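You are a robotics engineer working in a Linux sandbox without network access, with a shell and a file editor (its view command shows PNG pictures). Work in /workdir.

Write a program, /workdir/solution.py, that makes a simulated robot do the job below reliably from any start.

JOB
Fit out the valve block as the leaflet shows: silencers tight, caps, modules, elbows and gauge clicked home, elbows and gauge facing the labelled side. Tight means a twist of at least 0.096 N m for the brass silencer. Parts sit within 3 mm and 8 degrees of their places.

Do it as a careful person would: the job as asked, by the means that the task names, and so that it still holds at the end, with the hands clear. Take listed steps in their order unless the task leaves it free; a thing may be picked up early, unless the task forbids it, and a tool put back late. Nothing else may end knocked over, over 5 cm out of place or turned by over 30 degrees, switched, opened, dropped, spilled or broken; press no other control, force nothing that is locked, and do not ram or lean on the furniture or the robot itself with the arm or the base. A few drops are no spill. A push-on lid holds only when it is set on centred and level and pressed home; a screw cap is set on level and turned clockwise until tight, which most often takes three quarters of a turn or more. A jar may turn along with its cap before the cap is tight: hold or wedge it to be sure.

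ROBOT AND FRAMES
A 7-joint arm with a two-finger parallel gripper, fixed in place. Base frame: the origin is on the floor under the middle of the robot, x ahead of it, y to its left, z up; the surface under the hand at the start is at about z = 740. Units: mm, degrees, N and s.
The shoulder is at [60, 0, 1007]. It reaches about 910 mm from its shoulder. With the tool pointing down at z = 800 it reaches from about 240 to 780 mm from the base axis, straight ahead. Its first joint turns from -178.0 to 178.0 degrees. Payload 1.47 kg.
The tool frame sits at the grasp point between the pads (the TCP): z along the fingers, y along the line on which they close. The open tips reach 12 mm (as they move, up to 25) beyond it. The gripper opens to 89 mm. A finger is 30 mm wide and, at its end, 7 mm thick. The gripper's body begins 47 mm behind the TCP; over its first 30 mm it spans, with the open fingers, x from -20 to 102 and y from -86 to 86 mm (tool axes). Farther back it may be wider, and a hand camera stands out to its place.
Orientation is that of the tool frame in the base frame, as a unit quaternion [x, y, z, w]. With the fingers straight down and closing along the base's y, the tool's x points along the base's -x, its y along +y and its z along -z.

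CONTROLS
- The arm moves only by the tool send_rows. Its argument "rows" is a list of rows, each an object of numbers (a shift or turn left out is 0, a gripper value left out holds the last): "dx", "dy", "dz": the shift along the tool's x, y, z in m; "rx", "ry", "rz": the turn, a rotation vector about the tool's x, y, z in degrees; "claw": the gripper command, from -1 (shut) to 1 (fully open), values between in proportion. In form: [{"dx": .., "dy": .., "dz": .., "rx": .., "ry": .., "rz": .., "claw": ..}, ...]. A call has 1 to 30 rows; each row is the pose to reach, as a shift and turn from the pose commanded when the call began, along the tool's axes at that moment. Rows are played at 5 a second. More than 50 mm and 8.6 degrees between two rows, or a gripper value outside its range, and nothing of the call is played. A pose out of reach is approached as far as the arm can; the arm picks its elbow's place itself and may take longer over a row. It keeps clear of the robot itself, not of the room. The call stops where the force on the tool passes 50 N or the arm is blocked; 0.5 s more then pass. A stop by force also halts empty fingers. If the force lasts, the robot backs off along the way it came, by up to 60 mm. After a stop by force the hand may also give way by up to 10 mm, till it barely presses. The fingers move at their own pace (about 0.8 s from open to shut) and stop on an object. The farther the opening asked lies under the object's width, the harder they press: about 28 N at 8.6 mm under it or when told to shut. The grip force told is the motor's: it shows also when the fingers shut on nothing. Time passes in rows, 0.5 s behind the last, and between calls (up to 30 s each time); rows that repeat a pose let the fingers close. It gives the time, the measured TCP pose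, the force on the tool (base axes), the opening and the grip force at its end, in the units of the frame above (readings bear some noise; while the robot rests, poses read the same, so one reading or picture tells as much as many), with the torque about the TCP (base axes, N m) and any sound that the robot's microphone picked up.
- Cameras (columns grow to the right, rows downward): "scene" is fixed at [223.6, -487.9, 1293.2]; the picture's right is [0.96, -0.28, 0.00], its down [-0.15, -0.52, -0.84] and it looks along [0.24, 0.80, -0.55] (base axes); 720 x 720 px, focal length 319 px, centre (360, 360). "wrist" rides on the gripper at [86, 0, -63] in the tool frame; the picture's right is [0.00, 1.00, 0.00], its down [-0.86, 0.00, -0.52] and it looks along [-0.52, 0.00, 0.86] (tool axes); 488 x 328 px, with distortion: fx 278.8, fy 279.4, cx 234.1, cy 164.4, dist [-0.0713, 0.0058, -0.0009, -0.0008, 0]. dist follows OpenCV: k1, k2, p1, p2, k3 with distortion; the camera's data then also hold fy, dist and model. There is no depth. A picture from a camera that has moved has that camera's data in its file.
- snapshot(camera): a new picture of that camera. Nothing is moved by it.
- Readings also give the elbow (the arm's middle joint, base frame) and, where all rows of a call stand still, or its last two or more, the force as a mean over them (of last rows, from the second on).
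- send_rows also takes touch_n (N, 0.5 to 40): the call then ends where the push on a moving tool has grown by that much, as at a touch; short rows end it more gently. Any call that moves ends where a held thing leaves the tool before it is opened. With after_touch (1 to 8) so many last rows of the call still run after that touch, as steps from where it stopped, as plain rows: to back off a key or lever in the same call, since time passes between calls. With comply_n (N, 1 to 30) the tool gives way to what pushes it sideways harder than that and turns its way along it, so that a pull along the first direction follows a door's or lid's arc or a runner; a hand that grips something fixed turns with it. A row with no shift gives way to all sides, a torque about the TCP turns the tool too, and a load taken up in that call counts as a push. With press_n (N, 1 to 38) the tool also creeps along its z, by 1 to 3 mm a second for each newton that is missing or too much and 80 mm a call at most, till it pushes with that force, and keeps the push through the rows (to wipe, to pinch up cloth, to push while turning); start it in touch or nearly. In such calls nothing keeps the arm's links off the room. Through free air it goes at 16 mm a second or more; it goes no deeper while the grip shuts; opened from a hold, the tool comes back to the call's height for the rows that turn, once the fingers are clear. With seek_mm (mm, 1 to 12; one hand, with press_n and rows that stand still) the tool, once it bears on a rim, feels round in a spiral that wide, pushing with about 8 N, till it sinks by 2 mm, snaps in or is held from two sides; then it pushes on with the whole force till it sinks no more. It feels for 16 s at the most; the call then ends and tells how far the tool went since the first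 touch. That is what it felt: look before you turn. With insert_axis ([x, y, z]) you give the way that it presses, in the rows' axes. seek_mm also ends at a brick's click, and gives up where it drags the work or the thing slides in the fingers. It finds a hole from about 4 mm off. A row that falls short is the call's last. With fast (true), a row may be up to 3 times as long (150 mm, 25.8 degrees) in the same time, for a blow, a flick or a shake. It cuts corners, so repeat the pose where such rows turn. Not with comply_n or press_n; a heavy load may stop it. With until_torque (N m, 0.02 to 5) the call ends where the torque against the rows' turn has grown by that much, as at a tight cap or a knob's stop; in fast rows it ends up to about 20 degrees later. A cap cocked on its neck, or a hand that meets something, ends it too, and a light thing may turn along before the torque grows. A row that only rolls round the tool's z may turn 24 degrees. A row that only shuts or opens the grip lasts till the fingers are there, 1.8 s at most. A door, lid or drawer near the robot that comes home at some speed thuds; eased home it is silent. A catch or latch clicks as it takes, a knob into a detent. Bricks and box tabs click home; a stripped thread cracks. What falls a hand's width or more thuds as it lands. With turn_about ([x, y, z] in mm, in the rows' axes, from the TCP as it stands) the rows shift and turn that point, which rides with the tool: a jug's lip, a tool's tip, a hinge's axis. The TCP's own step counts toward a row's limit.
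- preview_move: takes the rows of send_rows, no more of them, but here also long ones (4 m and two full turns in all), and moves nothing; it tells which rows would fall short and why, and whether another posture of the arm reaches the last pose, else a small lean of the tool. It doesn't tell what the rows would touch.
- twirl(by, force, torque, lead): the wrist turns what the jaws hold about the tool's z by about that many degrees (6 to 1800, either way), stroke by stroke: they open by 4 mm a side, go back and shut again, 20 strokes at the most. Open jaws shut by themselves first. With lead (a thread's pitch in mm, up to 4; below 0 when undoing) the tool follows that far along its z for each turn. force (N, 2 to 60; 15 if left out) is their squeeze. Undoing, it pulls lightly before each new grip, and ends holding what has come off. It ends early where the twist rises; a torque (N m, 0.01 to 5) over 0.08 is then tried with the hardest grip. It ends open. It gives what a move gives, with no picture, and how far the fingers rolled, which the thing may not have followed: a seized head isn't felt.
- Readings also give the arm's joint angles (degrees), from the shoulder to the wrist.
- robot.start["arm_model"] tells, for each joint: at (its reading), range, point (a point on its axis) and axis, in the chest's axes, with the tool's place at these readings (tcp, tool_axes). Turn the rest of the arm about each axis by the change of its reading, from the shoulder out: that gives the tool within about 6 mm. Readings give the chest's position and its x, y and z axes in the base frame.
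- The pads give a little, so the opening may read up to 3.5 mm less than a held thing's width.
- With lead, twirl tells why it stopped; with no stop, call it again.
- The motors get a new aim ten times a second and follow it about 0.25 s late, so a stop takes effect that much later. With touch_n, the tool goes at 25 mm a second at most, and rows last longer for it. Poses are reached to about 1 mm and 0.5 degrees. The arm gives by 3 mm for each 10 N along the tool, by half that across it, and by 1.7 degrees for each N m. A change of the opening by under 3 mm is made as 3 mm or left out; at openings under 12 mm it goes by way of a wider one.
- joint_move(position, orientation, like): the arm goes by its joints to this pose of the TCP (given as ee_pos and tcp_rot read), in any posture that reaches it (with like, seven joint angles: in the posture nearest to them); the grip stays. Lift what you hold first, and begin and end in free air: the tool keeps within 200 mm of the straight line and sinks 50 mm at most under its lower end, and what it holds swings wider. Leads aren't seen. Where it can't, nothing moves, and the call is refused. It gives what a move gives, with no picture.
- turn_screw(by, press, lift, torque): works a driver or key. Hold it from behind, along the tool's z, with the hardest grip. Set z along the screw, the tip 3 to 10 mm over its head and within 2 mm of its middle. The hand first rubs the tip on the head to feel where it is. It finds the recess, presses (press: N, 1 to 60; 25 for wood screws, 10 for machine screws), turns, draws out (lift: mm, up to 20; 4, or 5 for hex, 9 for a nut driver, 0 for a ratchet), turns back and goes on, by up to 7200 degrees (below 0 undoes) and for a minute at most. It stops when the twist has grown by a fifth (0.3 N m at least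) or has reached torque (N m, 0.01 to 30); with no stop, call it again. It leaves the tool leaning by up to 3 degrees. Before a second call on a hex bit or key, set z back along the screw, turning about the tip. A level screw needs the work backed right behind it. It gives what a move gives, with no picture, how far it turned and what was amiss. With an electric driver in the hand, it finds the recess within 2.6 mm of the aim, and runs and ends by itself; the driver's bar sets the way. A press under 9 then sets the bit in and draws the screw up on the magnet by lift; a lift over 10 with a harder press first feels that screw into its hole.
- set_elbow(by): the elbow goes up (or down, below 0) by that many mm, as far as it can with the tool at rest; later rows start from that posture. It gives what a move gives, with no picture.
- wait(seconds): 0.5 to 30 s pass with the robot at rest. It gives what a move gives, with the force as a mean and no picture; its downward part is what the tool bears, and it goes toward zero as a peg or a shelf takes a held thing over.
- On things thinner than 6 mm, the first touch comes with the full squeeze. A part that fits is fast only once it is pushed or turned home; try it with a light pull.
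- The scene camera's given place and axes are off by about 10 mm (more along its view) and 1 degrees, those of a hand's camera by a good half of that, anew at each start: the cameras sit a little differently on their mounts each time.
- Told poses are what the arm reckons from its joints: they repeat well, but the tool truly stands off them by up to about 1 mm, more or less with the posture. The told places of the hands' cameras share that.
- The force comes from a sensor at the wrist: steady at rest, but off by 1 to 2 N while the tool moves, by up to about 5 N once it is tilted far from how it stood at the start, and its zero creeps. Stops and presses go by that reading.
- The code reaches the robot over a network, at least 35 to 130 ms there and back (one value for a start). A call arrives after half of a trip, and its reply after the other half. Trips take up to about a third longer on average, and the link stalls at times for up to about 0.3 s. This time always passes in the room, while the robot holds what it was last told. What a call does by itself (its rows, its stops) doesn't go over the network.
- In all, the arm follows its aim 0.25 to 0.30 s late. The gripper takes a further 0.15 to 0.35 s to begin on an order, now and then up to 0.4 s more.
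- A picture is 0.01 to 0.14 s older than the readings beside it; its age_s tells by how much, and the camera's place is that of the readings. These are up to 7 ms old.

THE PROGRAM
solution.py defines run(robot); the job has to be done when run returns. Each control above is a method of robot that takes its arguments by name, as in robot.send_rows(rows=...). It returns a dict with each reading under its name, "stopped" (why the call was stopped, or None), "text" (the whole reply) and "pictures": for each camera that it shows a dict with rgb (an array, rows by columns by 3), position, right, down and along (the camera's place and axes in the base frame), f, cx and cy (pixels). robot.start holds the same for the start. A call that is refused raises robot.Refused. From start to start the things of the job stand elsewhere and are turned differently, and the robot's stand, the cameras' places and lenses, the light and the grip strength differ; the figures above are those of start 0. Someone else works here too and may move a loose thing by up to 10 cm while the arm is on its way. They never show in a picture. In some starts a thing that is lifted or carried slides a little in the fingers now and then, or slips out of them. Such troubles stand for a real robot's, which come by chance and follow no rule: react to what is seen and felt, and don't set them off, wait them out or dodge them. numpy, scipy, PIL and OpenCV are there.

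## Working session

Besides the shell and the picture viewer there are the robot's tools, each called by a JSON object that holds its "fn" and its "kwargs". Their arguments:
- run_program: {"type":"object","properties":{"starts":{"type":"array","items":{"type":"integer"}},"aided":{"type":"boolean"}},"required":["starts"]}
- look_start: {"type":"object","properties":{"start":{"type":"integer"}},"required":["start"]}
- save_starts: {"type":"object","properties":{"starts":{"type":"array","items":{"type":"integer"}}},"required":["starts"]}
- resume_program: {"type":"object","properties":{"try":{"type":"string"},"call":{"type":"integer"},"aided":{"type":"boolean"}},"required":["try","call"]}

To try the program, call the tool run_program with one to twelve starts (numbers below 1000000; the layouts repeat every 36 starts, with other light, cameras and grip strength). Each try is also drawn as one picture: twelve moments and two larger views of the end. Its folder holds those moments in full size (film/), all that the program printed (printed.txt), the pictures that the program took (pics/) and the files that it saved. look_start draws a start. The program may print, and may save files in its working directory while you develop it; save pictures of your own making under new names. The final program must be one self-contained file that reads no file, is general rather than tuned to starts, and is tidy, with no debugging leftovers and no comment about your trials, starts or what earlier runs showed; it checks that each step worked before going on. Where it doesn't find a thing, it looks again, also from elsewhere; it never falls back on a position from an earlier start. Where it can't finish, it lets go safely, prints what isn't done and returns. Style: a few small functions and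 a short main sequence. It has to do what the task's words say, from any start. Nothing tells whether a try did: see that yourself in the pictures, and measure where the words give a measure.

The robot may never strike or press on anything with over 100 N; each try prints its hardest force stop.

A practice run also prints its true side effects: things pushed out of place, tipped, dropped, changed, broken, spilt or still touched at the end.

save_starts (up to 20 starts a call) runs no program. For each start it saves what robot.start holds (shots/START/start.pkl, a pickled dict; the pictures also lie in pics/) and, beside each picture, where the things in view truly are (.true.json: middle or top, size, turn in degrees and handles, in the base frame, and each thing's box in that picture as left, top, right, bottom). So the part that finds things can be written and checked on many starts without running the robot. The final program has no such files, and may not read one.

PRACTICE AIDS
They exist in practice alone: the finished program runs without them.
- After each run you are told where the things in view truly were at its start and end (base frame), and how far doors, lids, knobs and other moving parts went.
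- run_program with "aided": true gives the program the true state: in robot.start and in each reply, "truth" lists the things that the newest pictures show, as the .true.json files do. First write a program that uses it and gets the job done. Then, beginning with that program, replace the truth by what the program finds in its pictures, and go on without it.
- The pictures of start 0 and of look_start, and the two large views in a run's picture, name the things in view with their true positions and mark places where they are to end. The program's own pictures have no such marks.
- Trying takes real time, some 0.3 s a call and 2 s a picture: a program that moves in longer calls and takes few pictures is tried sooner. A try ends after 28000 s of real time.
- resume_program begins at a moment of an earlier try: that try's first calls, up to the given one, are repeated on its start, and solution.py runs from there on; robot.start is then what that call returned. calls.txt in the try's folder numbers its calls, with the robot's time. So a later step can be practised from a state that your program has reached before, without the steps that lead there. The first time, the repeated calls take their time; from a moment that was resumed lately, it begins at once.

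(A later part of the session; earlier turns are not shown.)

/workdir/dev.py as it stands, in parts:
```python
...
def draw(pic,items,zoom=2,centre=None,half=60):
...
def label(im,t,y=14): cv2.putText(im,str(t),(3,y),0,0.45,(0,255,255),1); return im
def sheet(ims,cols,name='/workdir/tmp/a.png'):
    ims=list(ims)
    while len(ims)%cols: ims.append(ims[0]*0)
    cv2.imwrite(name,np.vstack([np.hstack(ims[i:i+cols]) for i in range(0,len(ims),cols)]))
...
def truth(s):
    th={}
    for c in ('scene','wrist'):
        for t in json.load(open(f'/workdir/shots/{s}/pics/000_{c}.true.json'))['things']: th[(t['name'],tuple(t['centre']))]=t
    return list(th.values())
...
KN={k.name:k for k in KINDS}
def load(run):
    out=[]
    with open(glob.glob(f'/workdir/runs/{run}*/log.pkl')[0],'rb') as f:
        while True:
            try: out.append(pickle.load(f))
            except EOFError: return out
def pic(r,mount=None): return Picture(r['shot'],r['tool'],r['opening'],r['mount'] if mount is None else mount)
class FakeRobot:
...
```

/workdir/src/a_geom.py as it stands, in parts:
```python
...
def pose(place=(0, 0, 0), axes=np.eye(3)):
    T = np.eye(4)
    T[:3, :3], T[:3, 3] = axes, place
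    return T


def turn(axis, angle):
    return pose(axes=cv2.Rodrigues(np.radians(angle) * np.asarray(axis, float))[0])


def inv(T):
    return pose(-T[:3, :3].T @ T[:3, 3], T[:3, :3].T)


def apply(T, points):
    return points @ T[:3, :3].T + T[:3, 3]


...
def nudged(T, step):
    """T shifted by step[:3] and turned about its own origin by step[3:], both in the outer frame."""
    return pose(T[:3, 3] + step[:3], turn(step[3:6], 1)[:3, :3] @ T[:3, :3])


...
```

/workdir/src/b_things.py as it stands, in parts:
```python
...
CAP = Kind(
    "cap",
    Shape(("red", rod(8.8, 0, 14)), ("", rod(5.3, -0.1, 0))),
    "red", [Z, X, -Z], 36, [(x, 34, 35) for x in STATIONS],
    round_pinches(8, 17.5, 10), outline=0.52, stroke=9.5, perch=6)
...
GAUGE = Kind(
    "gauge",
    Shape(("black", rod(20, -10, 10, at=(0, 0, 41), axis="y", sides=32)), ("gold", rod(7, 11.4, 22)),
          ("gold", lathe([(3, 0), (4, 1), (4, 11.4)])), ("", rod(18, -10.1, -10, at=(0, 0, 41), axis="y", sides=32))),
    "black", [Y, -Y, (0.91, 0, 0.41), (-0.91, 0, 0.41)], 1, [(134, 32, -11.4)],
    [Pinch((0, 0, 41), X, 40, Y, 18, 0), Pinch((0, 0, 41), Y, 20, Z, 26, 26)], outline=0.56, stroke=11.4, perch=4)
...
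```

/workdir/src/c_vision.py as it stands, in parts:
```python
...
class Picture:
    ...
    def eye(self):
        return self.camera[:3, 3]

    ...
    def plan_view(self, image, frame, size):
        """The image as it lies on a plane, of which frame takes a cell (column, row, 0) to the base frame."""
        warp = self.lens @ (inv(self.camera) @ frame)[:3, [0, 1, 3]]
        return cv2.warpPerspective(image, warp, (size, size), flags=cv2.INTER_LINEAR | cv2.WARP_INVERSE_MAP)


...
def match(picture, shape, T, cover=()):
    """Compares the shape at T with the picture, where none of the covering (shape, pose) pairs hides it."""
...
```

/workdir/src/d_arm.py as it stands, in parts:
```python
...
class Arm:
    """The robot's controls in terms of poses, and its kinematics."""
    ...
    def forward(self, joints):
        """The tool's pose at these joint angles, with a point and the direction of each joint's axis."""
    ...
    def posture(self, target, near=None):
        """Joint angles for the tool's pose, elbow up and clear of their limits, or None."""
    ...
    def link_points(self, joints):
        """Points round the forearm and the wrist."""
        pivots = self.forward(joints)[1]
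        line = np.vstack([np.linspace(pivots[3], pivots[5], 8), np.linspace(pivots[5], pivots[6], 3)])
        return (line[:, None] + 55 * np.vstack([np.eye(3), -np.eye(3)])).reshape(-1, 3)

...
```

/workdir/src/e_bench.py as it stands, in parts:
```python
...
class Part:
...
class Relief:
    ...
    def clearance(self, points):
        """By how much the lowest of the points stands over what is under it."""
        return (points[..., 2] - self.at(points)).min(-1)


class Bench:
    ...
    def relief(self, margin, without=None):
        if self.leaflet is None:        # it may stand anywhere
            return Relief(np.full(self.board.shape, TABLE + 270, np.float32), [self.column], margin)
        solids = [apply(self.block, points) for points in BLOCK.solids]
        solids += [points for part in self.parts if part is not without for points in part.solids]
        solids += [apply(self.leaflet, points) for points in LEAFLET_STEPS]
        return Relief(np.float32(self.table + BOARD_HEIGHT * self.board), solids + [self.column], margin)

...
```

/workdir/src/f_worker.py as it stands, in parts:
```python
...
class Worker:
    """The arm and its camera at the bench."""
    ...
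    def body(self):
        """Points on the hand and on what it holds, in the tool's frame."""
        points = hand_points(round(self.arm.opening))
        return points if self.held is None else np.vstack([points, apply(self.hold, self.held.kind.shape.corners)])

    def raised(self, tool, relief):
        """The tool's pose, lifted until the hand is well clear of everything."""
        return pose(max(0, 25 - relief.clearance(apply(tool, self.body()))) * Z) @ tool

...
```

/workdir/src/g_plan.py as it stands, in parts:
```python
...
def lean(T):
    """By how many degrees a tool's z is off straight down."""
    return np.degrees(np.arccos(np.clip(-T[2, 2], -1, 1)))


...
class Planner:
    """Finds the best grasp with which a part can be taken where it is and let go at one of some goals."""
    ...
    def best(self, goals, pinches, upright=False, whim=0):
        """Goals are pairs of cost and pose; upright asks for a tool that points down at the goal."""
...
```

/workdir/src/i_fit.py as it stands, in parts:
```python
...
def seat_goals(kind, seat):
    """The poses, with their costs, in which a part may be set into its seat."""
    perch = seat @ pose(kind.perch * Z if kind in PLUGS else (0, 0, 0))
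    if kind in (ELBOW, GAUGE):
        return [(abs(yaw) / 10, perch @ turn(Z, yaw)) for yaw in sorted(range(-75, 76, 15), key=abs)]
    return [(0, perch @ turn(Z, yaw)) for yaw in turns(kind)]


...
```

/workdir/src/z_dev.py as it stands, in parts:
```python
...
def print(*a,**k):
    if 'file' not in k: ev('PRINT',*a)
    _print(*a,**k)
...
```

```bash
cd /workdir; awk '$1>880 && $1<920' runs/014_start9/trace.txt | cut -c1-210; awk '$1>386 && $1<397' runs/014_start2/trace.txt | cut -c1-210;  awk '$1>853 && $1<869' runs/014_start8/trace.txt | cut -c1-210; awk '$1>817 && $1<831' runs/014_start8/trace.txt | cut -c1-210
```

```text
882.5 p68 travel joint_move {'dq': [1, 0, -2, 1, 1, 0, -1]} [630.5, 201.7, 895.4] F [-0.1, 0.7, -0.9] T [-0.12, 0.0, 0.03] w 40.0 27.5  
883.4 p68 travel joint_move {'dq': [0, -1, -2, 1, 1, 0, -1]} [621.9, 198.9, 855.1] F [-0.1, 0.4, -0.5] T [-0.06, -0.05, 0.02] w 40.0 27.5  
884.8 p69 reach send_rows {'n': 2, 'last': [12.9, -0.4, 16.7, 0.1, -7.4, -0.1]} [621.8, 198.9, 844.5] F [-0.5, 0.3, -0.9] T [-0.05, -0.04, 0.02] w 40.0 27.9  ['out of reach, approached as far as the arm can: ro
885.9 p69 travel send_rows {'n': 2, 'last': [-12.2, -0.1, -15.9, 0.0, 0.0, 0.0]} [618.3, 198.3, 863.5] F [-0.4, 0.5, -1.5] T [-0.09, 0.02, 0.02] w 40.0 28.1  
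887.8 p69 let_go send_rows {'n': 1, 'last': [0.1]} [618.8, 198.0, 864.3] F [-0.1, 0.6, -0.5] T [-0.11, 0.0, 0.05] w 47.6 0.0  
888.9 p69 shift send_rows {'n': 3, 'last': [-21.3, -0.1, -27.8, 0.0, 0.0, 0.0]} [617.0, 199.0, 875.8] F [-0.1, 0.7, -0.5] T [-0.12, 0.02, 0.05] w 47.6 0.0  ['out of reach, approached as far as the arm can: row 
890.2 p69 travel send_rows {'n': 3, 'last': [-22.3, -0.1, -29.1, 0.0, 0.0, 0.0]} [613.3, 198.4, 899.8] F [-0.3, 0.5, -0.1] T [-0.1, -0.03, 0.03] w 47.6 0.1  ['out of reach, approached as far as the arm can: row
891.1 p69 travel send_rows {'n': 1, 'last': [-0.0, 0.0, -0.0, 0.0, 0.0, 0.0]} [613.0, 198.4, 899.4] F [0.0, 0.5, -0.4] T [-0.09, 0.04, 0.03] w 47.6 0.1  
892.1 p69 travel send_rows {'n': 1, 'last': [0.0, 0.0, 0.0, 0.0, 0.0, 0.0]} [613.0, 198.4, 899.4] F [-0.1, 0.5, -0.5] T [-0.09, 0.02, 0.03] w 47.6 0.0  
893.0 p69 travel send_rows {'n': 1, 'last': [0.0, 0.0, 0.0, 0.0, 0.0, 0.0]} [613.0, 198.4, 899.4] F [-0.1, 0.4, -0.5] T [-0.08, 0.03, 0.02] w 47.6 0.1  
894.3 p69 recover send_rows {'n': 1, 'last': [0.2]} [613.0, 198.4, 899.4] F [-0.1, 0.6, -0.3] T [-0.11, 0.01, 0.04] w 55.6 0.1  
895.2 p69 travel send_rows {'n': 1, 'last': [0.0, 0.0, 0.0, 0.0, 0.0, 0.0]} [613.0, 198.4, 899.4] F [-0.2, 0.8, -0.4] T [-0.14, 0.01, 0.05] w 55.6 0.0  
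896.1 p69 travel send_rows {'n': 1, 'last': [0.0, 0.0, 0.0, 0.0, 0.0, 0.0]} [613.0, 198.4, 899.4] F [-0.2, 0.5, -0.5] T [-0.09, 0.01, 0.03] w 55.6 0.0  
897.0 p69 travel send_rows {'n': 1, 'last': [0.0, 0.0, 0.0, 0.0, 0.0, 0.0]} [613.0, 198.4, 899.4] F [0.0, 0.7, -0.5] T [-0.11, 0.03, 0.05] w 55.6 0.0  
898.0 p69 travel send_rows {'n': 1, 'last': [0.0, 0.0, 0.0, 0.0, 0.0, 0.0]} [613.0, 198.4, 899.4] F [-0.1, 0.7, -0.4] T [-0.12, 0.01, 0.05] w 55.6 0.0  
899.2 p69 recover send_rows {'n': 1, 'last': [0.4]} [613.0, 198.4, 899.4] F [-0.1, 0.5, -0.5] T [-0.09, 0.02, 0.03] w 63.6 0.1  
900.2 p69 travel send_rows {'n': 1, 'last': [0.0, 0.0, 0.0, 0.0, 0.0, 0.0]} [613.0, 198.4, 899.4] F [-0.1, 0.5, -0.7] T [-0.08, 0.04, 0.03] w 63.6 0.1  
901.1 p69 travel send_rows {'n': 1, 'last': [0.0, 0.0, 0.0, 0.0, 0.0, 0.0]} [613.0, 198.4, 899.4] F [-0.1, 0.7, -0.2] T [-0.13, 0.01, 0.05] w 63.6 0.1  
902.0 p69 travel send_rows {'n': 1, 'last': [0.0, 0.0, 0.0, 0.0, 0.0, 0.0]} [613.0, 198.4, 899.4] F [-0.3, 0.6, -0.2] T [-0.11, -0.03, 0.04] w 63.6 0.0  
902.9 p69 travel send_rows {'n': 1, 'last': [0.0, 0.0, 0.0, 0.0, 0.0, 0.0]} [613.0, 198.4, 899.4] F [0.0, 0.5, -0.4] T [-0.1, 0.03, 0.04] w 63.6 0.1  
904.2 p69 recover send_rows {'n': 1, 'last': [0.6]} [613.0, 198.4, 899.4] F [-0.3, 0.7, -0.6] T [-0.11, 0.0, 0.04] w 71.5 0.1  
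905.4 p69 travel send_rows {'n': 1, 'last': [0.0, 0.0, 0.0, 0.0, 0.0, 0.0]} [613.0, 198.4, 899.4] F [-0.1, 0.6, -0.4] T [-0.11, 0.02, 0.05] w 71.5 0.1  
906.5 p69 travel send_rows {'n': 1, 'last': [0.0, 0.0, 0.0, 0.0, 0.0, 0.0]} [613.0, 198.4, 899.4] F [-0.2, 0.6, -0.3] T [-0.1, -0.01, 0.04] w 71.5 0.1  
907.6 p69 travel send_rows {'n': 1, 'last': [0.0, 0.0, 0.0, 0.0, 0.0, 0.0]} [613.0, 198.4, 899.4] F [-0.3, 0.8, -0.4] T [-0.13, -0.01, 0.05] w 71.5 0.0  
908.6 p69 travel send_rows {'n': 1, 'last': [0.0, 0.0, 0.0, 0.0, 0.0, 0.0]} [613.0, 198.4, 899.4] F [-0.2, 0.9, -0.1] T [-0.14, -0.02, 0.06] w 71.5 0.1  
910.1 p69 recover send_rows {'n': 1, 'last': [0.8]} [613.0, 198.4, 899.4] F [-0.1, 0.6, -0.3] T [-0.11, 0.01, 0.04] w 79.7 0.1  
911.0 p69 travel send_rows {'n': 1, 'last': [0.0, 0.0, 0.0, 0.0, 0.0, 0.0]} [613.0, 198.4, 899.4] F [0.0, 0.7, -0.5] T [-0.12, 0.03, 0.05] w 79.7 0.1  
912.0 p69 travel joint_move {'dq': [0, 0, 0, 1, 0, 0, 0]} [619.1, 199.8, 939.4] F [-0.3, 0.6, -0.3] T [-0.12, -0.06, 0.05] w 79.7 0.2  
914.5 p69 travel joint_move {'dq': [-1, 0, 2, 0, -1, 0, 1]} [636.0, 223.1, 947.5] F [0.2, -0.2, -0.5] T [0.01, 0.03, 0.0] w 79.7 0.1  
917.0 p69 travel joint_move {'dq': [-1, 0, 1, 0, 0, 0, 0]} [608.7, 202.8, 955.2] F [-0.1, -0.2, -0.1] T [0.0, -0.02, 0.01] w 79.7 0.1  
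918.0 p69 travel joint_move {'dq': [-1, 0, 1, 0, -1, 0, 0]} [605.0, 200.4, 914.4] F [0.2, -0.4, -0.1] T [0.02, 0.01, 0.0] w 79.7 0.1  
919.1 p69 inspect wait {'seconds': 0.5} [604.8, 200.4, 914.1] F [-0.2, -0.1, -0.2] T [-0.01, -0.05, 0.01] w 79.7 0.0  
386.7 p34 inspect wait {'seconds': 0.5} [291.0, -48.2, 867.6] F [0.0, 0.2, 0.3] T [-0.03, 0.0, -0.01] w 36.4 0.1  
391.8 p35 hover send_rows {'n': 1, 'last': [-0.3]} [291.0, -48.2, 867.7] F [0.0, 0.2, 0.2] T [-0.04, 0.0, -0.01] w 31.7 0.1  
393.0 p35 recover send_rows {'n': 1, 'last': [-0.1]} [291.0, -48.2, 867.7] F [0.0, 0.2, 0.5] T [-0.03, 0.0, -0.01] w 39.6 0.0  
395.5 p35 travel joint_move {'dq': [0, 0, 0, 0, 0, 0, -1]} [314.4, -20.1, 859.8] F [0.1, 0.0, 0.3] T [-0.02, 0.02, 0.0] w 39.6 0.1  
853.9 p60 grasp send_rows {'touch_n': 7, 'n': 10, 'last': [-0.0, -0.0, 30.0, -0.0, -0.0, 0.0]} [595.0, -181.6, 807.4] F [-0.2, 0.4, -0.7] T [-0.05, -0.01, 0.01] w 41.1 0.0  
855.3 p60 grasp send_rows {'n': 1, 'last': [-1.0]} [594.9, -181.7, 807.4] F [-0.1, 0.5, -0.6] T [-0.06, 0.01, 0.01] w 27.8 28.4  
856.3 p60 regrip send_rows {'n': 2, 'last': [-1.1, 1.2, 0.0, -0.0, 0.0, -10.2]} [595.7, -182.3, 807.7] F [0.5, 0.6, -0.6] T [-0.07, -0.01, 0.01] w 27.8 28.0  ['heard: pop']
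857.0 p60 shift send_rows {'n': 1, 'last': [-0.0, -0.0, 1.3, 0.0, 0.0, 0.0]} [595.7, -182.4, 807.6] F [-0.7, 0.8, 1.4] T [-0.05, 0.0, 0.01] w 27.8 27.9  
857.8 p60 shift send_rows {'n': 1, 'last': [0.0, -0.2, 1.3, 0.0, 0.0, 0.0]} [595.9, -182.4, 807.6] F [-2.4, 1.3, 5.1] T [-0.03, 0.03, 0.02] w 27.8 28.0  
858.6 p60 shift send_rows {'n': 1, 'last': [0.1, -0.4, 1.3, 0.0, 0.0, 0.0]} [595.9, -182.4, 807.5] F [-1.4, 1.6, 6.2] T [-0.01, 0.04, 0.01] w 27.8 27.9  
859.3 p60 shift send_rows {'n': 1, 'last': [0.1, -0.3, 1.3, 0.0, 0.0, 0.0]} [595.9, -182.5, 807.5] F [-2.5, 1.9, 7.8] T [0.0, 0.05, 0.01] w 27.8 27.9  
860.1 p60 shift send_rows {'n': 1, 'last': [0.2, -0.5, 1.3, 0.0, 0.0, 0.0]} [595.8, -182.4, 807.5] F [-1.3, 1.2, 9.6] T [0.0, 0.04, 0.02] w 27.8 27.4  
860.9 p60 shift send_rows {'n': 1, 'last': [0.1, -0.3, 1.3, 0.0, 0.0, 0.0]} [595.8, -182.4, 807.5] F [-2.5, 1.6, 11.7] T [0.01, 0.07, 0.01] w 27.8 27.9  
861.6 p60 shift send_rows {'n': 1, 'last': [0.1, -0.5, 1.3, 0.0, 0.0, 0.0]} [595.8, -182.5, 807.5] F [-3.4, 1.9, 13.4] T [0.03, 0.09, 0.01] w 27.8 27.4  
862.4 p60 shift send_rows {'n': 1, 'last': [0.2, -0.6, 1.3, 0.0, 0.0, 0.0]} [595.7, -182.5, 807.5] F [-2.3, 2.1, 14.2] T [0.04, 0.07, 0.01] w 27.8 28.2  
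863.2 p60 shift send_rows {'n': 1, 'last': [0.2, -0.4, 1.3, 0.0, 0.0, 0.0]} [595.7, -182.4, 807.5] F [-3.6, 1.6, 17.6] T [0.06, 0.1, 0.03] w 27.8 28.0  
864.0 p60 shift send_rows {'n': 1, 'last': [0.1, -0.6, 1.3, 0.0, 0.0, 0.0]} [595.7, -182.4, 807.5] F [-4.4, 1.9, 19.2] T [0.07, 0.12, 0.03] w 27.8 27.7  
864.7 p60 shift send_rows {'n': 1, 'last': [0.2, -0.7, 1.3, 0.0, 0.0, 0.0]} [595.7, -182.5, 807.5] F [-2.8, 2.0, 20.0] T [0.05, 0.23, 0.04] w 27.8 28.3  ['heard: snap']
865.7 p60 push send_rows {'n': 2, 'last': [-1.1, 4.6, -14.5, 0.0, 0.0, 0.0]} [596.1, -182.4, 807.6] F [0.2, 0.4, 0.1] T [-0.08, -0.04, 0.02] w 27.8 28.1  
866.9 p60 let_go send_rows {'n': 1, 'last': [-0.2]} [596.1, -182.4, 807.6] F [-0.2, 0.4, -0.7] T [-0.06, -0.01, 0.0] w 35.9 0.0  
868.0 p60 shift send_rows {'n': 3, 'last': [0.0, 0.0, -35.0, 0.0, 0.0, 0.0]} [596.0, -182.5, 841.7] F [-0.2, 0.4, -0.8] T [-0.06, -0.01, 0.01] w 35.9 0.0  
817.3 p58 shift send_rows {'n': 1, 'last': [-0.0, -0.0, 1.3, 0.0, 0.0, 0.0]} [596.0, -176.7, 811.0] F [-0.6, 0.4, 1.3] T [-0.05, -0.03, 0.02] w 28.1 27.7  
818.1 p58 shift send_rows {'n': 1, 'last': [0.0, -0.0, 1.3, 0.0, 0.0, 0.0]} [596.2, -176.8, 811.0] F [-1.1, 0.5, 3.3] T [-0.03, -0.02, 0.01] w 28.1 27.7  
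818.8 p58 shift send_rows {'n': 1, 'last': [0.0, -0.1, 1.3, 0.0, 0.0, 0.0]} [596.3, -176.9, 811.0] F [-1.5, 1.2, 6.3] T [-0.02, -0.03, 0.02] w 28.1 27.9  
819.6 p58 shift send_rows {'n': 1, 'last': [0.1, -0.2, 1.3, 0.0, 0.0, 0.0]} [596.3, -176.9, 810.9] F [-2.4, 1.5, 8.0] T [0.0, 0.0, 0.02] w 28.1 27.5  
820.4 p58 shift send_rows {'n': 1, 'last': [0.2, -0.3, 1.3, 0.0, 0.0, 0.0]} [596.3, -176.8, 810.9] F [-2.6, 0.8, 9.3] T [-0.04, -0.01, 0.01] w 28.1 27.6  
821.1 p58 shift send_rows {'n': 1, 'last': [0.1, -0.3, 1.3, 0.0, 0.0, 0.0]} [596.3, -176.8, 810.9] F [-3.3, 1.0, 10.9] T [-0.03, 0.01, 0.01] w 28.1 27.5  
821.9 p58 shift send_rows {'n': 1, 'last': [0.1, -0.4, 1.3, 0.0, 0.0, 0.0]} [596.2, -176.8, 810.8] F [-3.3, 1.5, 13.5] T [-0.01, 0.01, 0.02] w 28.1 27.8  
822.7 p58 shift send_rows {'n': 1, 'last': [0.2, -0.4, 1.3, 0.0, 0.0, 0.0]} [596.2, -176.9, 810.8] F [-4.1, 1.7, 15.2] T [0.0, 0.03, 0.02] w 28.1 28.4  
823.5 p58 shift send_rows {'n': 1, 'last': [0.2, -0.6, 1.3, 0.0, 0.0, 0.0]} [596.1, -176.8, 810.8] F [-4.0, 1.1, 16.5] T [-0.04, 0.04, 0.01] w 28.1 28.3  
824.2 p58 shift send_rows {'n': 1, 'last': [0.1, -0.5, 1.3, 0.0, 0.0, 0.0]} [596.0, -176.8, 810.7] F [-3.3, 1.2, 17.3] T [-0.02, 0.0, 0.01] w 28.1 27.7  
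825.0 p58 shift send_rows {'n': 1, 'last': [0.1, -0.4, 1.3, 0.0, 0.0, 0.0]} [595.5, -177.0, 810.5] F [-4.8, 1.7, 20.1] T [-0.06, 0.02, 0.01] w 27.8 27.5  
825.8 p58 shift send_rows {'n': 1, 'last': [0.2, -0.7, 1.3, 0.0, 0.0, 0.0]} [595.3, -177.1, 810.0] F [-3.6, 1.0, 20.4] T [-0.05, -0.03, 0.01] w 27.8 28.0  
826.5 p58 shift send_rows {'n': 1, 'last': [0.1, -0.5, 1.3, 0.0, 0.0, 0.0]} [595.4, -177.2, 810.0] F [-3.6, 1.2, 21.0] T [-0.06, -0.01, 0.01] w 27.8 27.7  
827.3 p58 shift send_rows {'n': 1, 'last': [0.1, -0.5, 1.3, 0.0, 0.0, 0.0]} [595.5, -176.6, 807.9] F [-3.6, 1.5, 21.0] T [-0.04, -0.05, 0.02] w 27.8 28.3  ['heard: snap']
828.3 p58 push send_rows {'n': 2, 'last': [-1.2, 5.0, -14.6, 0.0, 0.0, 0.0]} [595.9, -176.6, 807.9] F [0.1, 0.3, 0.0] T [-0.17, -0.28, 0.02] w 27.8 27.9  
829.4 p58 let_go send_rows {'n': 1, 'last': [-0.2]} [596.0, -176.6, 807.9] F [0.0, 0.4, -0.7] T [-0.06, 0.03, 0.01] w 36.3 0.2  
830.6 p58 shift send_rows {'n': 3, 'last': [0.0, 0.0, -35.0, 0.0, 0.0, 0.0]} [595.4, -176.2, 842.8] F [-0.2, 0.5, -0.8] T [-0.06, 0.01, 0.01] w 36.3 0.1  
```

```bash
cd /workdir; cat > tmp/c5.py <<'E'
exec(open('/workdir/dev.py').read())
ims=[]
for run in ('014_start2','014_start5','014_start8','014_start9'):
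    L=load(run); seen=[]
    for n in range(9,len(L)-1):
        for q in L[n+1]['parts']:
            c=apply(q[1],GAUGE.shape.centre)
            if q[0]=='gauge' and all(np.linalg.norm(c-s)>15 for s in seen) and len(seen)<5:
                seen.append(c); p=pic(L[n]); m=match(p,GAUGE.shape,q[1])
                ims.append(label(label(draw(p,[(GAUGE.shape,q[1])],2.5,c,50),'%s %d %s'%(run[4:],n,c.round())),'%s c%.2f o%.2f'%(q[1][2,:3].round(1),m.colour,m.outline),30))
sheet(ims,6)
a=Arm(FakeRobot(2)); print(a.limits)
E
python3 tmp/c5.py
```

```text
[[-175. -116. -175.   -3. -175.  -95. -175.]
 [ 175.  118.  175.  181.  175.  178.  175.]]
```

View /workdir/tmp/a.png

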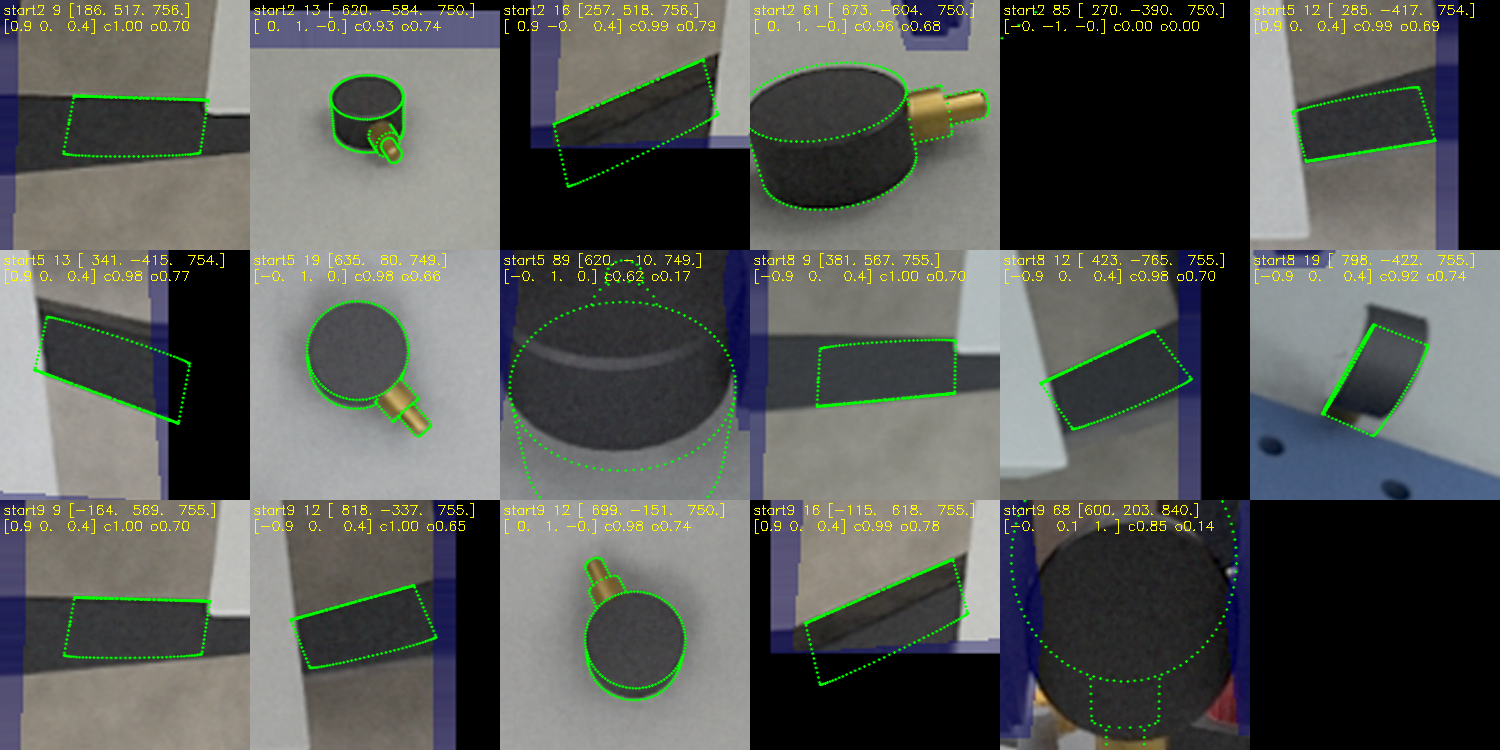

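```bash
cd /workdir; cat > tmp/c6.py <<'E'
exec(open('/workdir/dev.py').read())
ims=[]
for run in ('014_start2','014_start5','014_start8','014_start9'):
    L=load(run); B=L[10]['block']; N=750
    fr=B@pose((-750,500,-35),np.diag([2,-2,1.]))
    im=np.zeros((N,N,3),np.uint8); best=np.full((N,N),1e9)
    g=apply(fr,np.dstack([*np.meshgrid(range(N),range(N)),np.zeros((N,N))]))
    for n in range(9,21):
        p=pic(L[n]); v=p.plan_view(np.uint8(p.valid),fr,N)>0; d=np.linalg.norm(g-p.eye,axis=2)
        v&=(d<best)&(apply(inv(p.camera),g)[...,2]>0); im[v]=p.plan_view(p.rgb,fr,N)[v][:,::-1]; best[v]=d[v]
    for x in range(-700,701,100): cv2.line(im,((x+750)//2,0),((x+750)//2,8),(0,255,255))
    for y in range(-500,501,100): cv2.line(im,(0,(500-y)//2),(12,(500-y)//2),(0,255,255))
    cv2.rectangle(im,(65,100),(685,390),(0,255,0))
    ims.append(label(im[:500],run,30))
sheet(ims,2)
for s in range(20):
    print(s,[(t['name'],t['centre'],t['tilt']) for t in truth(s) if t.get('tilt',0)>4 and 'leaf' not in t['name']])
E
python3 tmp/c6.py
```

```text
0 [('brass silencer', [518.0, -51.0, 749.0], 93), ('brass silencer', [785.0, 249.0, 749.0], 93), ('indicator module', [146.0, 342.0, 750.0], 90), ('indicator module', [406.0, 177.0, 750.0], 90), ('indicator module', [428.0, 84.0, 750.0], 90), ('indicator module', [258.0, 293.0, 750.0], 90), ('air elbow', [598.0, 331.0, 747.0], 90), ('air elbow', [333.0, 148.0, 747.0], 90), ('air elbow', [550.0, 73.0, 747.0], 90)]
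1 [('brass silencer', [647.0, -340.0, 749.0], 93), ('brass silencer', [501.0, -237.0, 753.0], 110), ('indicator module', [569.0, 226.0, 750.0], 90), ('indicator module', [440.0, 176.0, 750.0], 90), ('indicator module', [376.0, 67.0, 750.0], 90), ('indicator module', [304.0, 53.0, 750.0], 90), ('air elbow', [286.0, -111.0, 747.0], 90), ('air elbow', [296.0, -179.0, 747.0], 90)]
2 [('brass silencer', [257.0, -277.0, 749.0], 93), ('brass silencer', [291.0, -387.0, 749.0], 93), ('indicator module', [252.0, 156.0, 750.0], 90), ('indicator module', [426.0, 163.0, 750.0], 90), ('indicator module', [321.0, -85.0, 750.0], 90), ('indicator module', [646.0, 127.0, 750.0], 90), ('air elbow', [641.0, -386.0, 747.0], 90), ('air elbow', [331.0, -218.0, 747.0], 90)]
3 [('brass silencer', [734.0, 39.0, 749.0], 93), ('brass silencer', [480.0, 258.0, 749.0], 93), ('indicator module', [354.0, 302.0, 750.0], 90), ('indicator module', [319.0, 436.0, 750.0], 90), ('indicator module', [243.0, 435.0, 750.0], 90), ('indicator module', [67.0, 584.0, 750.0], 90), ('air elbow', [329.0, 346.0, 747.0], 90), ('air elbow', [580.0, 111.0, 747.0], 90)]
4 [('brass silencer', [369.0, 173.0, 749.0], 93), ('brass silencer', [430.0, 206.0, 749.0], 93), ('indicator module', [267.0, 533.0, 750.0], 90), ('indicator module', [100.0, 581.0, 750.0], 90), ('indicator module', [353.0, 313.0, 750.0], 90), ('indicator module', [146.0, 675.0, 750.0], 90), ('air elbow', [511.0, 192.0, 747.0], 90), ('air elbow', [782.0, 82.0, 747.0], 90)]
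5 [('brass silencer', [700.0, 21.0, 749.0], 93), ('brass silencer', [672.0, -30.0, 749.0], 93), ('indicator module', [389.0, 607.0, 750.0], 90), ('indicator module', [376.0, 495.0, 750.0], 90), ('indicator module', [378.0, 265.0, 750.0], 90), ('indicator module', [335.0, 337.0, 750.0], 90), ('air elbow', [563.0, 174.0, 747.0], 90), ('air elbow', [330.0, -203.0, 747.0], 90)]
6 [('brass silencer', [243.0, -203.0, 749.0], 93), ('brass silencer', [297.0, -271.0, 749.0], 93), ('indicator module', [292.0, 95.0, 750.0], 90), ('indicator module', [217.0, 56.0, 750.0], 90), ('indicator module', [509.0, 204.0, 750.0], 90), ('indicator module', [560.0, -53.0, 750.0], 90), ('air elbow', [524.0, -628.0, 747.0], 90), ('air elbow', [551.0, -170.0, 747.0], 90)]
7 [('brass silencer', [419.0, -166.0, 749.0], 93), ('brass silencer', [322.0, -387.0, 749.0], 93), ('indicator module', [496.0, 165.0, 750.0], 90), ('indicator module', [322.0, -198.0, 750.0], 90), ('indicator module', [377.0, -129.0, 750.0], 90), ('indicator module', [393.0, -13.0, 750.0], 90), ('air elbow', [294.0, -462.0, 747.0], 90), ('air elbow', [647.0, -364.0, 747.0], 90)]
8 [('brass silencer', [503.0, -305.0, 749.0], 93), ('brass silencer', [540.0, -96.0, 749.0], 93), ('indicator module', [752.0, 91.0, 750.0], 90), ('indicator module', [478.0, -41.0, 750.0], 90), ('indicator module', [682.0, 126.0, 750.0], 90), ('indicator module', [511.0, -156.0, 750.0], 90), ('air elbow', [561.0, -222.0, 747.0], 90), ('air elbow', [776.0, -82.0, 747.0], 90)]
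9 [('brass silencer', [509.0, 36.0, 749.0], 93), ('brass silencer', [530.0, -42.0, 749.0], 93), ('indicator module', [435.0, 191.0, 750.0], 90), ('indicator module', [220.0, 390.0, 750.0], 90), ('indicator module', [359.0, 226.0, 750.0], 90), ('indicator module', [458.0, 517.0, 750.0], 90), ('air elbow', [767.0, 133.0, 747.0], 90), ('air elbow', [588.0, 371.0, 747.0], 90), ('air elbow', [467.0, 113.0, 747.0], 90), ('air elbow', [634.0, 319.0, 747.0], 90), ('pressure gauge', [700.0, -151.0, 750.0], 90)]
10 [('brass silencer', [391.0, 153.0, 749.0], 93), ('brass silencer', [649.0, 221.0, 749.0], 93), ('indicator module', [197.0, 503.0, 750.0], 90), ('indicator module', [274.0, 371.0, 750.0], 90), ('indicator module', [357.0, 256.0, 750.0], 90), ('indicator module', [195.0, 418.0, 750.0], 90), ('air elbow', [610.0, 11.0, 747.0], 90), ('air elbow', [676.0, 360.0, 747.0], 90)]
11 [('brass silencer', [725.0, -207.0, 749.0], 93), ('brass silencer', [649.0, 274.0, 749.0], 93), ('indicator module', [560.0, 546.0, 750.0], 90), ('indicator module', [365.0, 361.0, 750.0], 90), ('indicator module', [464.0, 570.0, 750.0], 90), ('indicator module', [371.0, 432.0, 750.0], 90), ('air elbow', [654.0, 87.0, 747.0], 90), ('air elbow', [421.0, -97.0, 747.0], 90)]
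12 [('brass silencer', [283.0, 334.0, 749.0], 93), ('brass silencer', [236.0, 291.0, 749.0], 93), ('indicator module', [118.0, 405.0, 750.0], 90), ('indicator module', [189.0, 384.0, 750.0], 90), ('indicator module', [208.0, 584.0, 750.0], 90), ('indicator module', [174.0, 519.0, 750.0], 90), ('air elbow', [260.0, 212.0, 747.0], 90), ('air elbow', [635.0, -65.0, 747.0], 90)]
13 [('brass silencer', [398.0, -349.0, 749.0], 93), ('brass silencer', [567.0, -124.0, 749.0], 93), ('indicator module', [465.0, 160.0, 750.0], 90), ('indicator module', [404.0, -149.0, 750.0], 90), ('indicator module', [598.0, -23.0, 750.0], 90), ('indicator module', [566.0, 242.0, 750.0], 90), ('air elbow', [303.0, -201.0, 747.0], 90), ('air elbow', [564.0, -188.0, 748.0], 96)]
14 [('brass silencer', [547.0, -411.0, 749.0], 93), ('brass silencer', [602.0, -192.0, 749.0], 93), ('indicator module', [442.0, 182.0, 750.0], 90), ('indicator module', [544.0, 50.0, 750.0], 90), ('indicator module', [490.0, 105.0, 750.0], 90), ('indicator module', [334.0, 109.0, 750.0], 90), ('air elbow', [308.0, -269.0, 747.0], 90), ('air elbow', [348.0, -351.0, 747.0], 90)]
15 [('brass silencer', [574.0, 402.0, 749.0], 93), ('brass silencer', [819.0, 121.0, 749.0], 93), ('indicator module', [273.0, 200.0, 750.0], 90), ('indicator module', [287.0, 403.0, 750.0], 90), ('indicator module', [218.0, 586.0, 750.0], 90), ('indicator module', [429.0, 140.0, 750.0], 90), ('air elbow', [572.0, -18.0, 747.0], 90), ('air elbow', [506.0, 43.0, 747.0], 90)]
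16 [('brass silencer', [506.0, -218.0, 749.0], 93), ('brass silencer', [491.0, -361.0, 749.0], 93), ('indicator module', [364.0, 145.0, 750.0], 90), ('indicator module', [501.0, 187.0, 750.0], 90), ('indicator module', [488.0, 28.0, 750.0], 90), ('indicator module', [722.0, 232.0, 750.0], 90), ('air elbow', [709.0, -114.0, 747.0], 90), ('air elbow', [700.0, -193.0, 747.0], 90)]
17 [('brass silencer', [783.0, 59.0, 749.0], 93), ('brass silencer', [422.0, 478.0, 749.0], 93), ('indicator module', [51.0, 489.0, 750.0], 90), ('indicator module', [50.0, 615.0, 750.0], 90), ('indicator module', [94.0, 465.0, 750.0], 90), ('indicator module', [164.0, 460.0, 750.0], 90), ('air elbow', [678.0, 271.0, 747.0], 90), ('air elbow', [438.0, 172.0, 747.0], 90)]
18 [('brass silencer', [284.0, -281.0, 749.0], 93), ('brass silencer', [362.0, -606.0, 749.0], 93), ('indicator module', [410.0, 257.0, 750.0], 90), ('indicator module', [546.0, 109.0, 750.0], 90), ('indicator module', [283.0, 298.0, 750.0], 90), ('indicator module', [258.0, 49.0, 750.0], 90), ('air elbow', [557.0, -271.0, 747.0], 90), ('air elbow', [549.0, -385.0, 747.0], 90)]
19 [('brass silencer', [620.0, -83.0, 749.0], 93), ('brass silencer', [278.0, -137.0, 749.0], 93), ('indicator module', [534.0, 415.0, 750.0], 90), ('indicator module', [272.0, -76.0, 750.0], 90), ('indicator module', [435.0, 334.0, 750.0], 90), ('indicator module', [439.0, 196.0, 750.0], 90), ('air elbow', [326.0, -61.0, 747.0], 90), ('air elbow', [311.0, -205.0, 747.0], 90)]
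```

View /workdir/tmp/a.png

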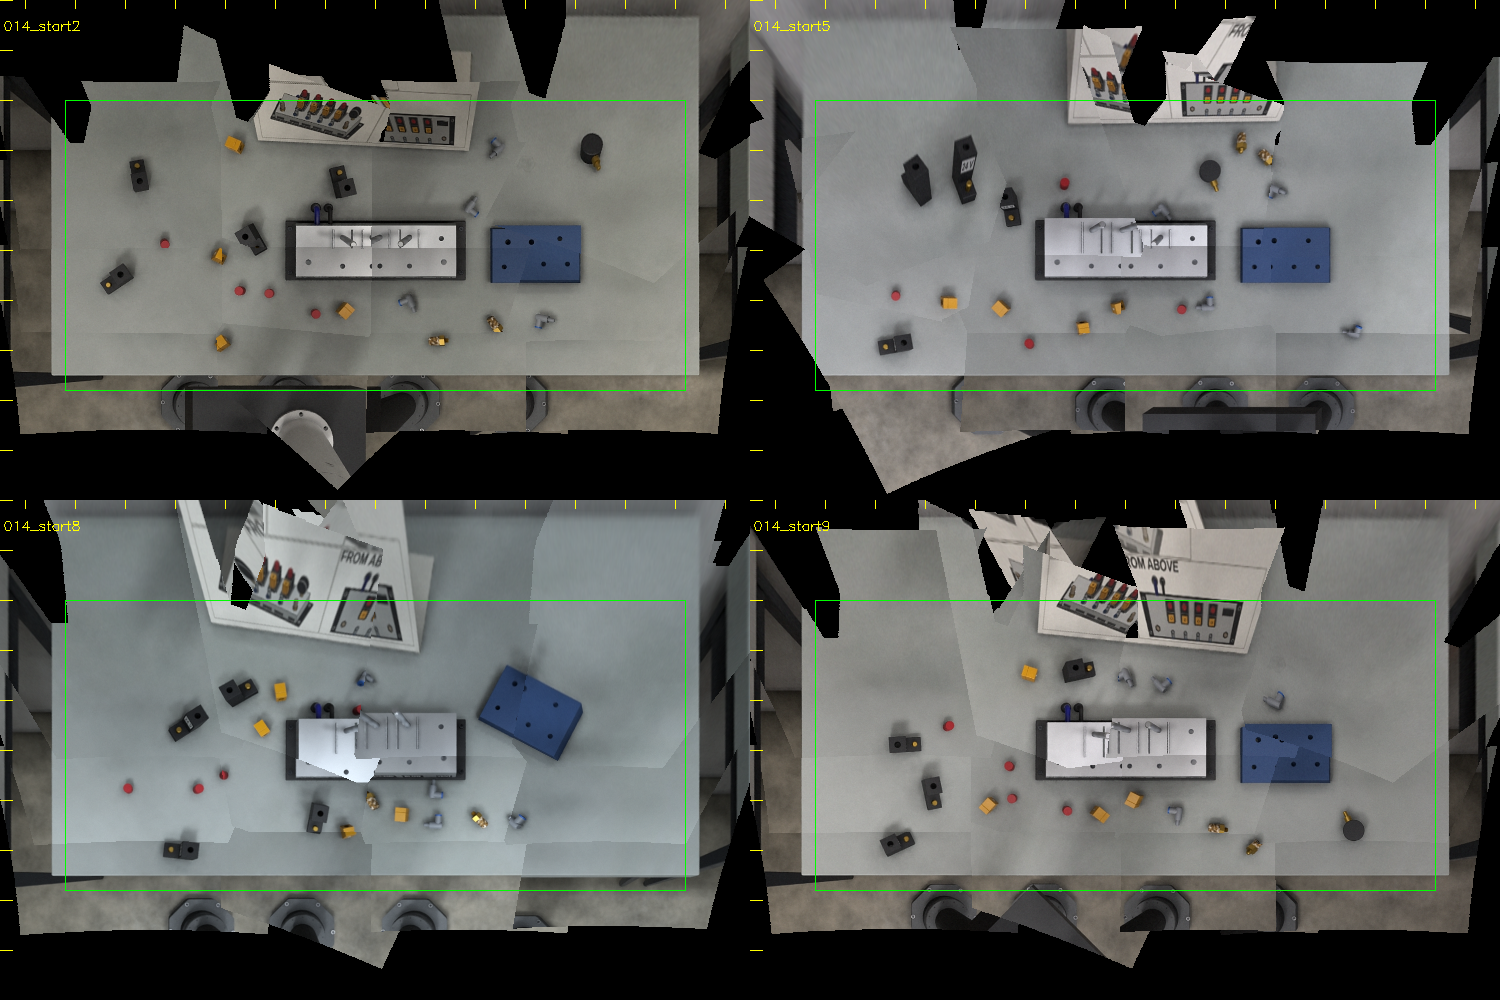

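```bash
cd /workdir; cat >> dev.py <<'E'
def workerat(run,n):
    s=int(run.split('start')[1])%36; L=load(run); r=L[n]
    w=Worker(FakeRobot(s)); w.mount=r['mount']; B=w.bench; B.block=r['block']; B.leaflet=r['leaflet']
    B.parts=[Part(KN[q[0]],q[1],q[3],q[2]) for q in r['parts']]
    w.arm.tool=w.arm.aim=r['tool']; w.arm.opening=r['opening']; w.arm.joints=r.get('joints') if 'joints' in r else w.arm.posture(r['tool'])
    if 'board' in r: B.board=np.unpackbits(np.frombuffer(__import__('zlib').decompress(r['board']),np.uint8)).reshape(B.board.shape)>0
    return w,L
E
cat > tmp/c7.py <<'E'
exec(open('/workdir/dev.py').read())
w,L=workerat('014_start5',28); a=w.arm
for n in (28,43,47):
    T=L[n]['tool']
    for ang in (0,-7.9):
        q=a.posture(T@turn(Y,ang)); P=a.forward(q)[1]; print(n,lean(T@turn(Y,ang)).round(),q.round(),'wrist',P[5].round(),P[6].round(),'elbow',P[3].round())
print(a.pivots.round(),a.tool[:3,3])
w,L=workerat('014_start2',34); a=w.arm
part=min(w.bench.parts,key=lambda p:np.linalg.norm(p.centre-(314,-29,747)))
seat=w.bench.block@pose(CAP.seats[-1])
pl=Planner(w,part).best(seat_goals(CAP,seat),CAP.pinches,True,0)
rel=w.bench.relief(15); a.opening=32
over=w.raised(part.pose@pl.grasp,rel); g=a.posture(over); print(a.joints.round(),g.round())
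for ln in (0,4,8,15,25,40):
    back=ln*np.eye(7)[1]; R=[a.joints,a.joints-back,g-back,g]
    print(ln,[(round(min(rel.clearance(apply(a.forward(j)[0],w.body())) for j in np.linspace(s,e,20))),round(min(rel.clearance(a.link_points(j)) for j in np.linspace(s,e,20)))) for s,e in zip(R,R[1:])])
E
python3 tmp/c7.py; grep -h "joints allow" -r runs/014_start5/printed.txt | head -2
```

```text
28 60.0 [  23.   -7.    2.  164. -145.   40.  -14.] wrist [ 260.   94. 1018.] [307. 113. 905.] elbow [  75.    9. 1304.]
28 68.0 [  27.   -3.    2.  168. -146.   55.   -9.] wrist [236. 101. 993.] [298. 113. 887.] elbow [  92.   19. 1302.]
43 60.0 [  23.   -7.    2.  164. -145.   40.  -15.] wrist [ 260.   94. 1018.] [307. 113. 906.] elbow [  75.    9. 1304.]
43 68.0 [  27.   -3.    2.  168. -146.   54.   -9.] wrist [236. 101. 993.] [298. 113. 887.] elbow [  91.   19. 1302.]
47 55.0 [ 10.  50.   0.  72.   9. 112.   9.] wrist [ 641.  101. 1040.] [605. 113. 923.] elbow [ 314.   44. 1156.]
47 63.0 [  9.  59.   0.  60.  10. 123.  10.] wrist [ 667.  100. 1016.] [615. 113. 905.] elbow [ 334.   45. 1113.]
[[  60.    0. 1007.]
 [  60.    0. 1007.]
 [  62. -145. 1262.]
 [ 104. -117. 1277.]
 [ 377.  100. 1316.]
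 [ 377.  100. 1316.]
 [ 432.  153. 1220.]] [437.3 112.7 830.8]
[-15. -47.  -0. 172.   4.  51. 124.] [ -7. -23.  -0. 169.   1.  39.   8.]
0 [(81, 27), (25, 16), (25, 39)]
4 [(81, 11), (41, 13), (25, 30)]
8 [(81, 11), (60, 16), (25, 31)]
15 [(81, 12), (79, 22), (25, 22)]
25 [(81, 12), (127, 31), (25, 24)]
40 [(81, 11), (86, 14), (25, 24)]
```

```bash
cd /workdir; cat > tmp/c8.py <<'E'
exec(open('/workdir/dev.py').read())
w,L=workerat('014_start9',68); a=w.arm
T=L[68]['tool']; print(a.posture(T).round())
for n in (69,): print(a.posture(L[n]['tool']).round())
T2=T@nudged(np.eye(4),np.array([12.9,-.4,16.7,0,-7.4,0]))
a.limits[0]-=7; a.limits[1]+=7
for h in (0,10,20,35,55):
    q=a.posture(pose(h*Z)@T2); print(h,T2[:3,3]+h*Z,q if q is None else q.round())
for q4 in range(0,50,5): print(q4,np.linalg.norm(a.forward(np.array([0,60,0,q4,0,90,0.]))[1][5]-a.shoulder).round(1),end='; ')
E
python3 tmp/c8.py; grep "out of reach" runs/014_start9/trace.txt | head -2 | cut -c170-600
```

```text
[ 13.  61.   0.  43.  14. 103.  28.]
[  21.   22.   -0.   98.   -3.   58. -133.]
0 [624.77 198.66 834.19] None
10 [624.77 198.66 844.19] None
20 [624.77 198.66 854.19] None
35 [624.77 198.66 869.19] None
55 [624.77 198.66 889.19] None
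0 636.0; 5 640.9; 10 644.7; 15 647.3; 20 648.6; 25 648.7; 30 647.6; 35 645.2; 40 641.7; 45 636.9; ach, approached as far as the arm can: row 2 (row 2: the arm is stretched; short by 12.0 mm and 4.0 degrees)']
h, approached as far as the arm can: row 2 (row 2: the arm is stretched; short by 12.0 mm and 0.0 degrees)']
```

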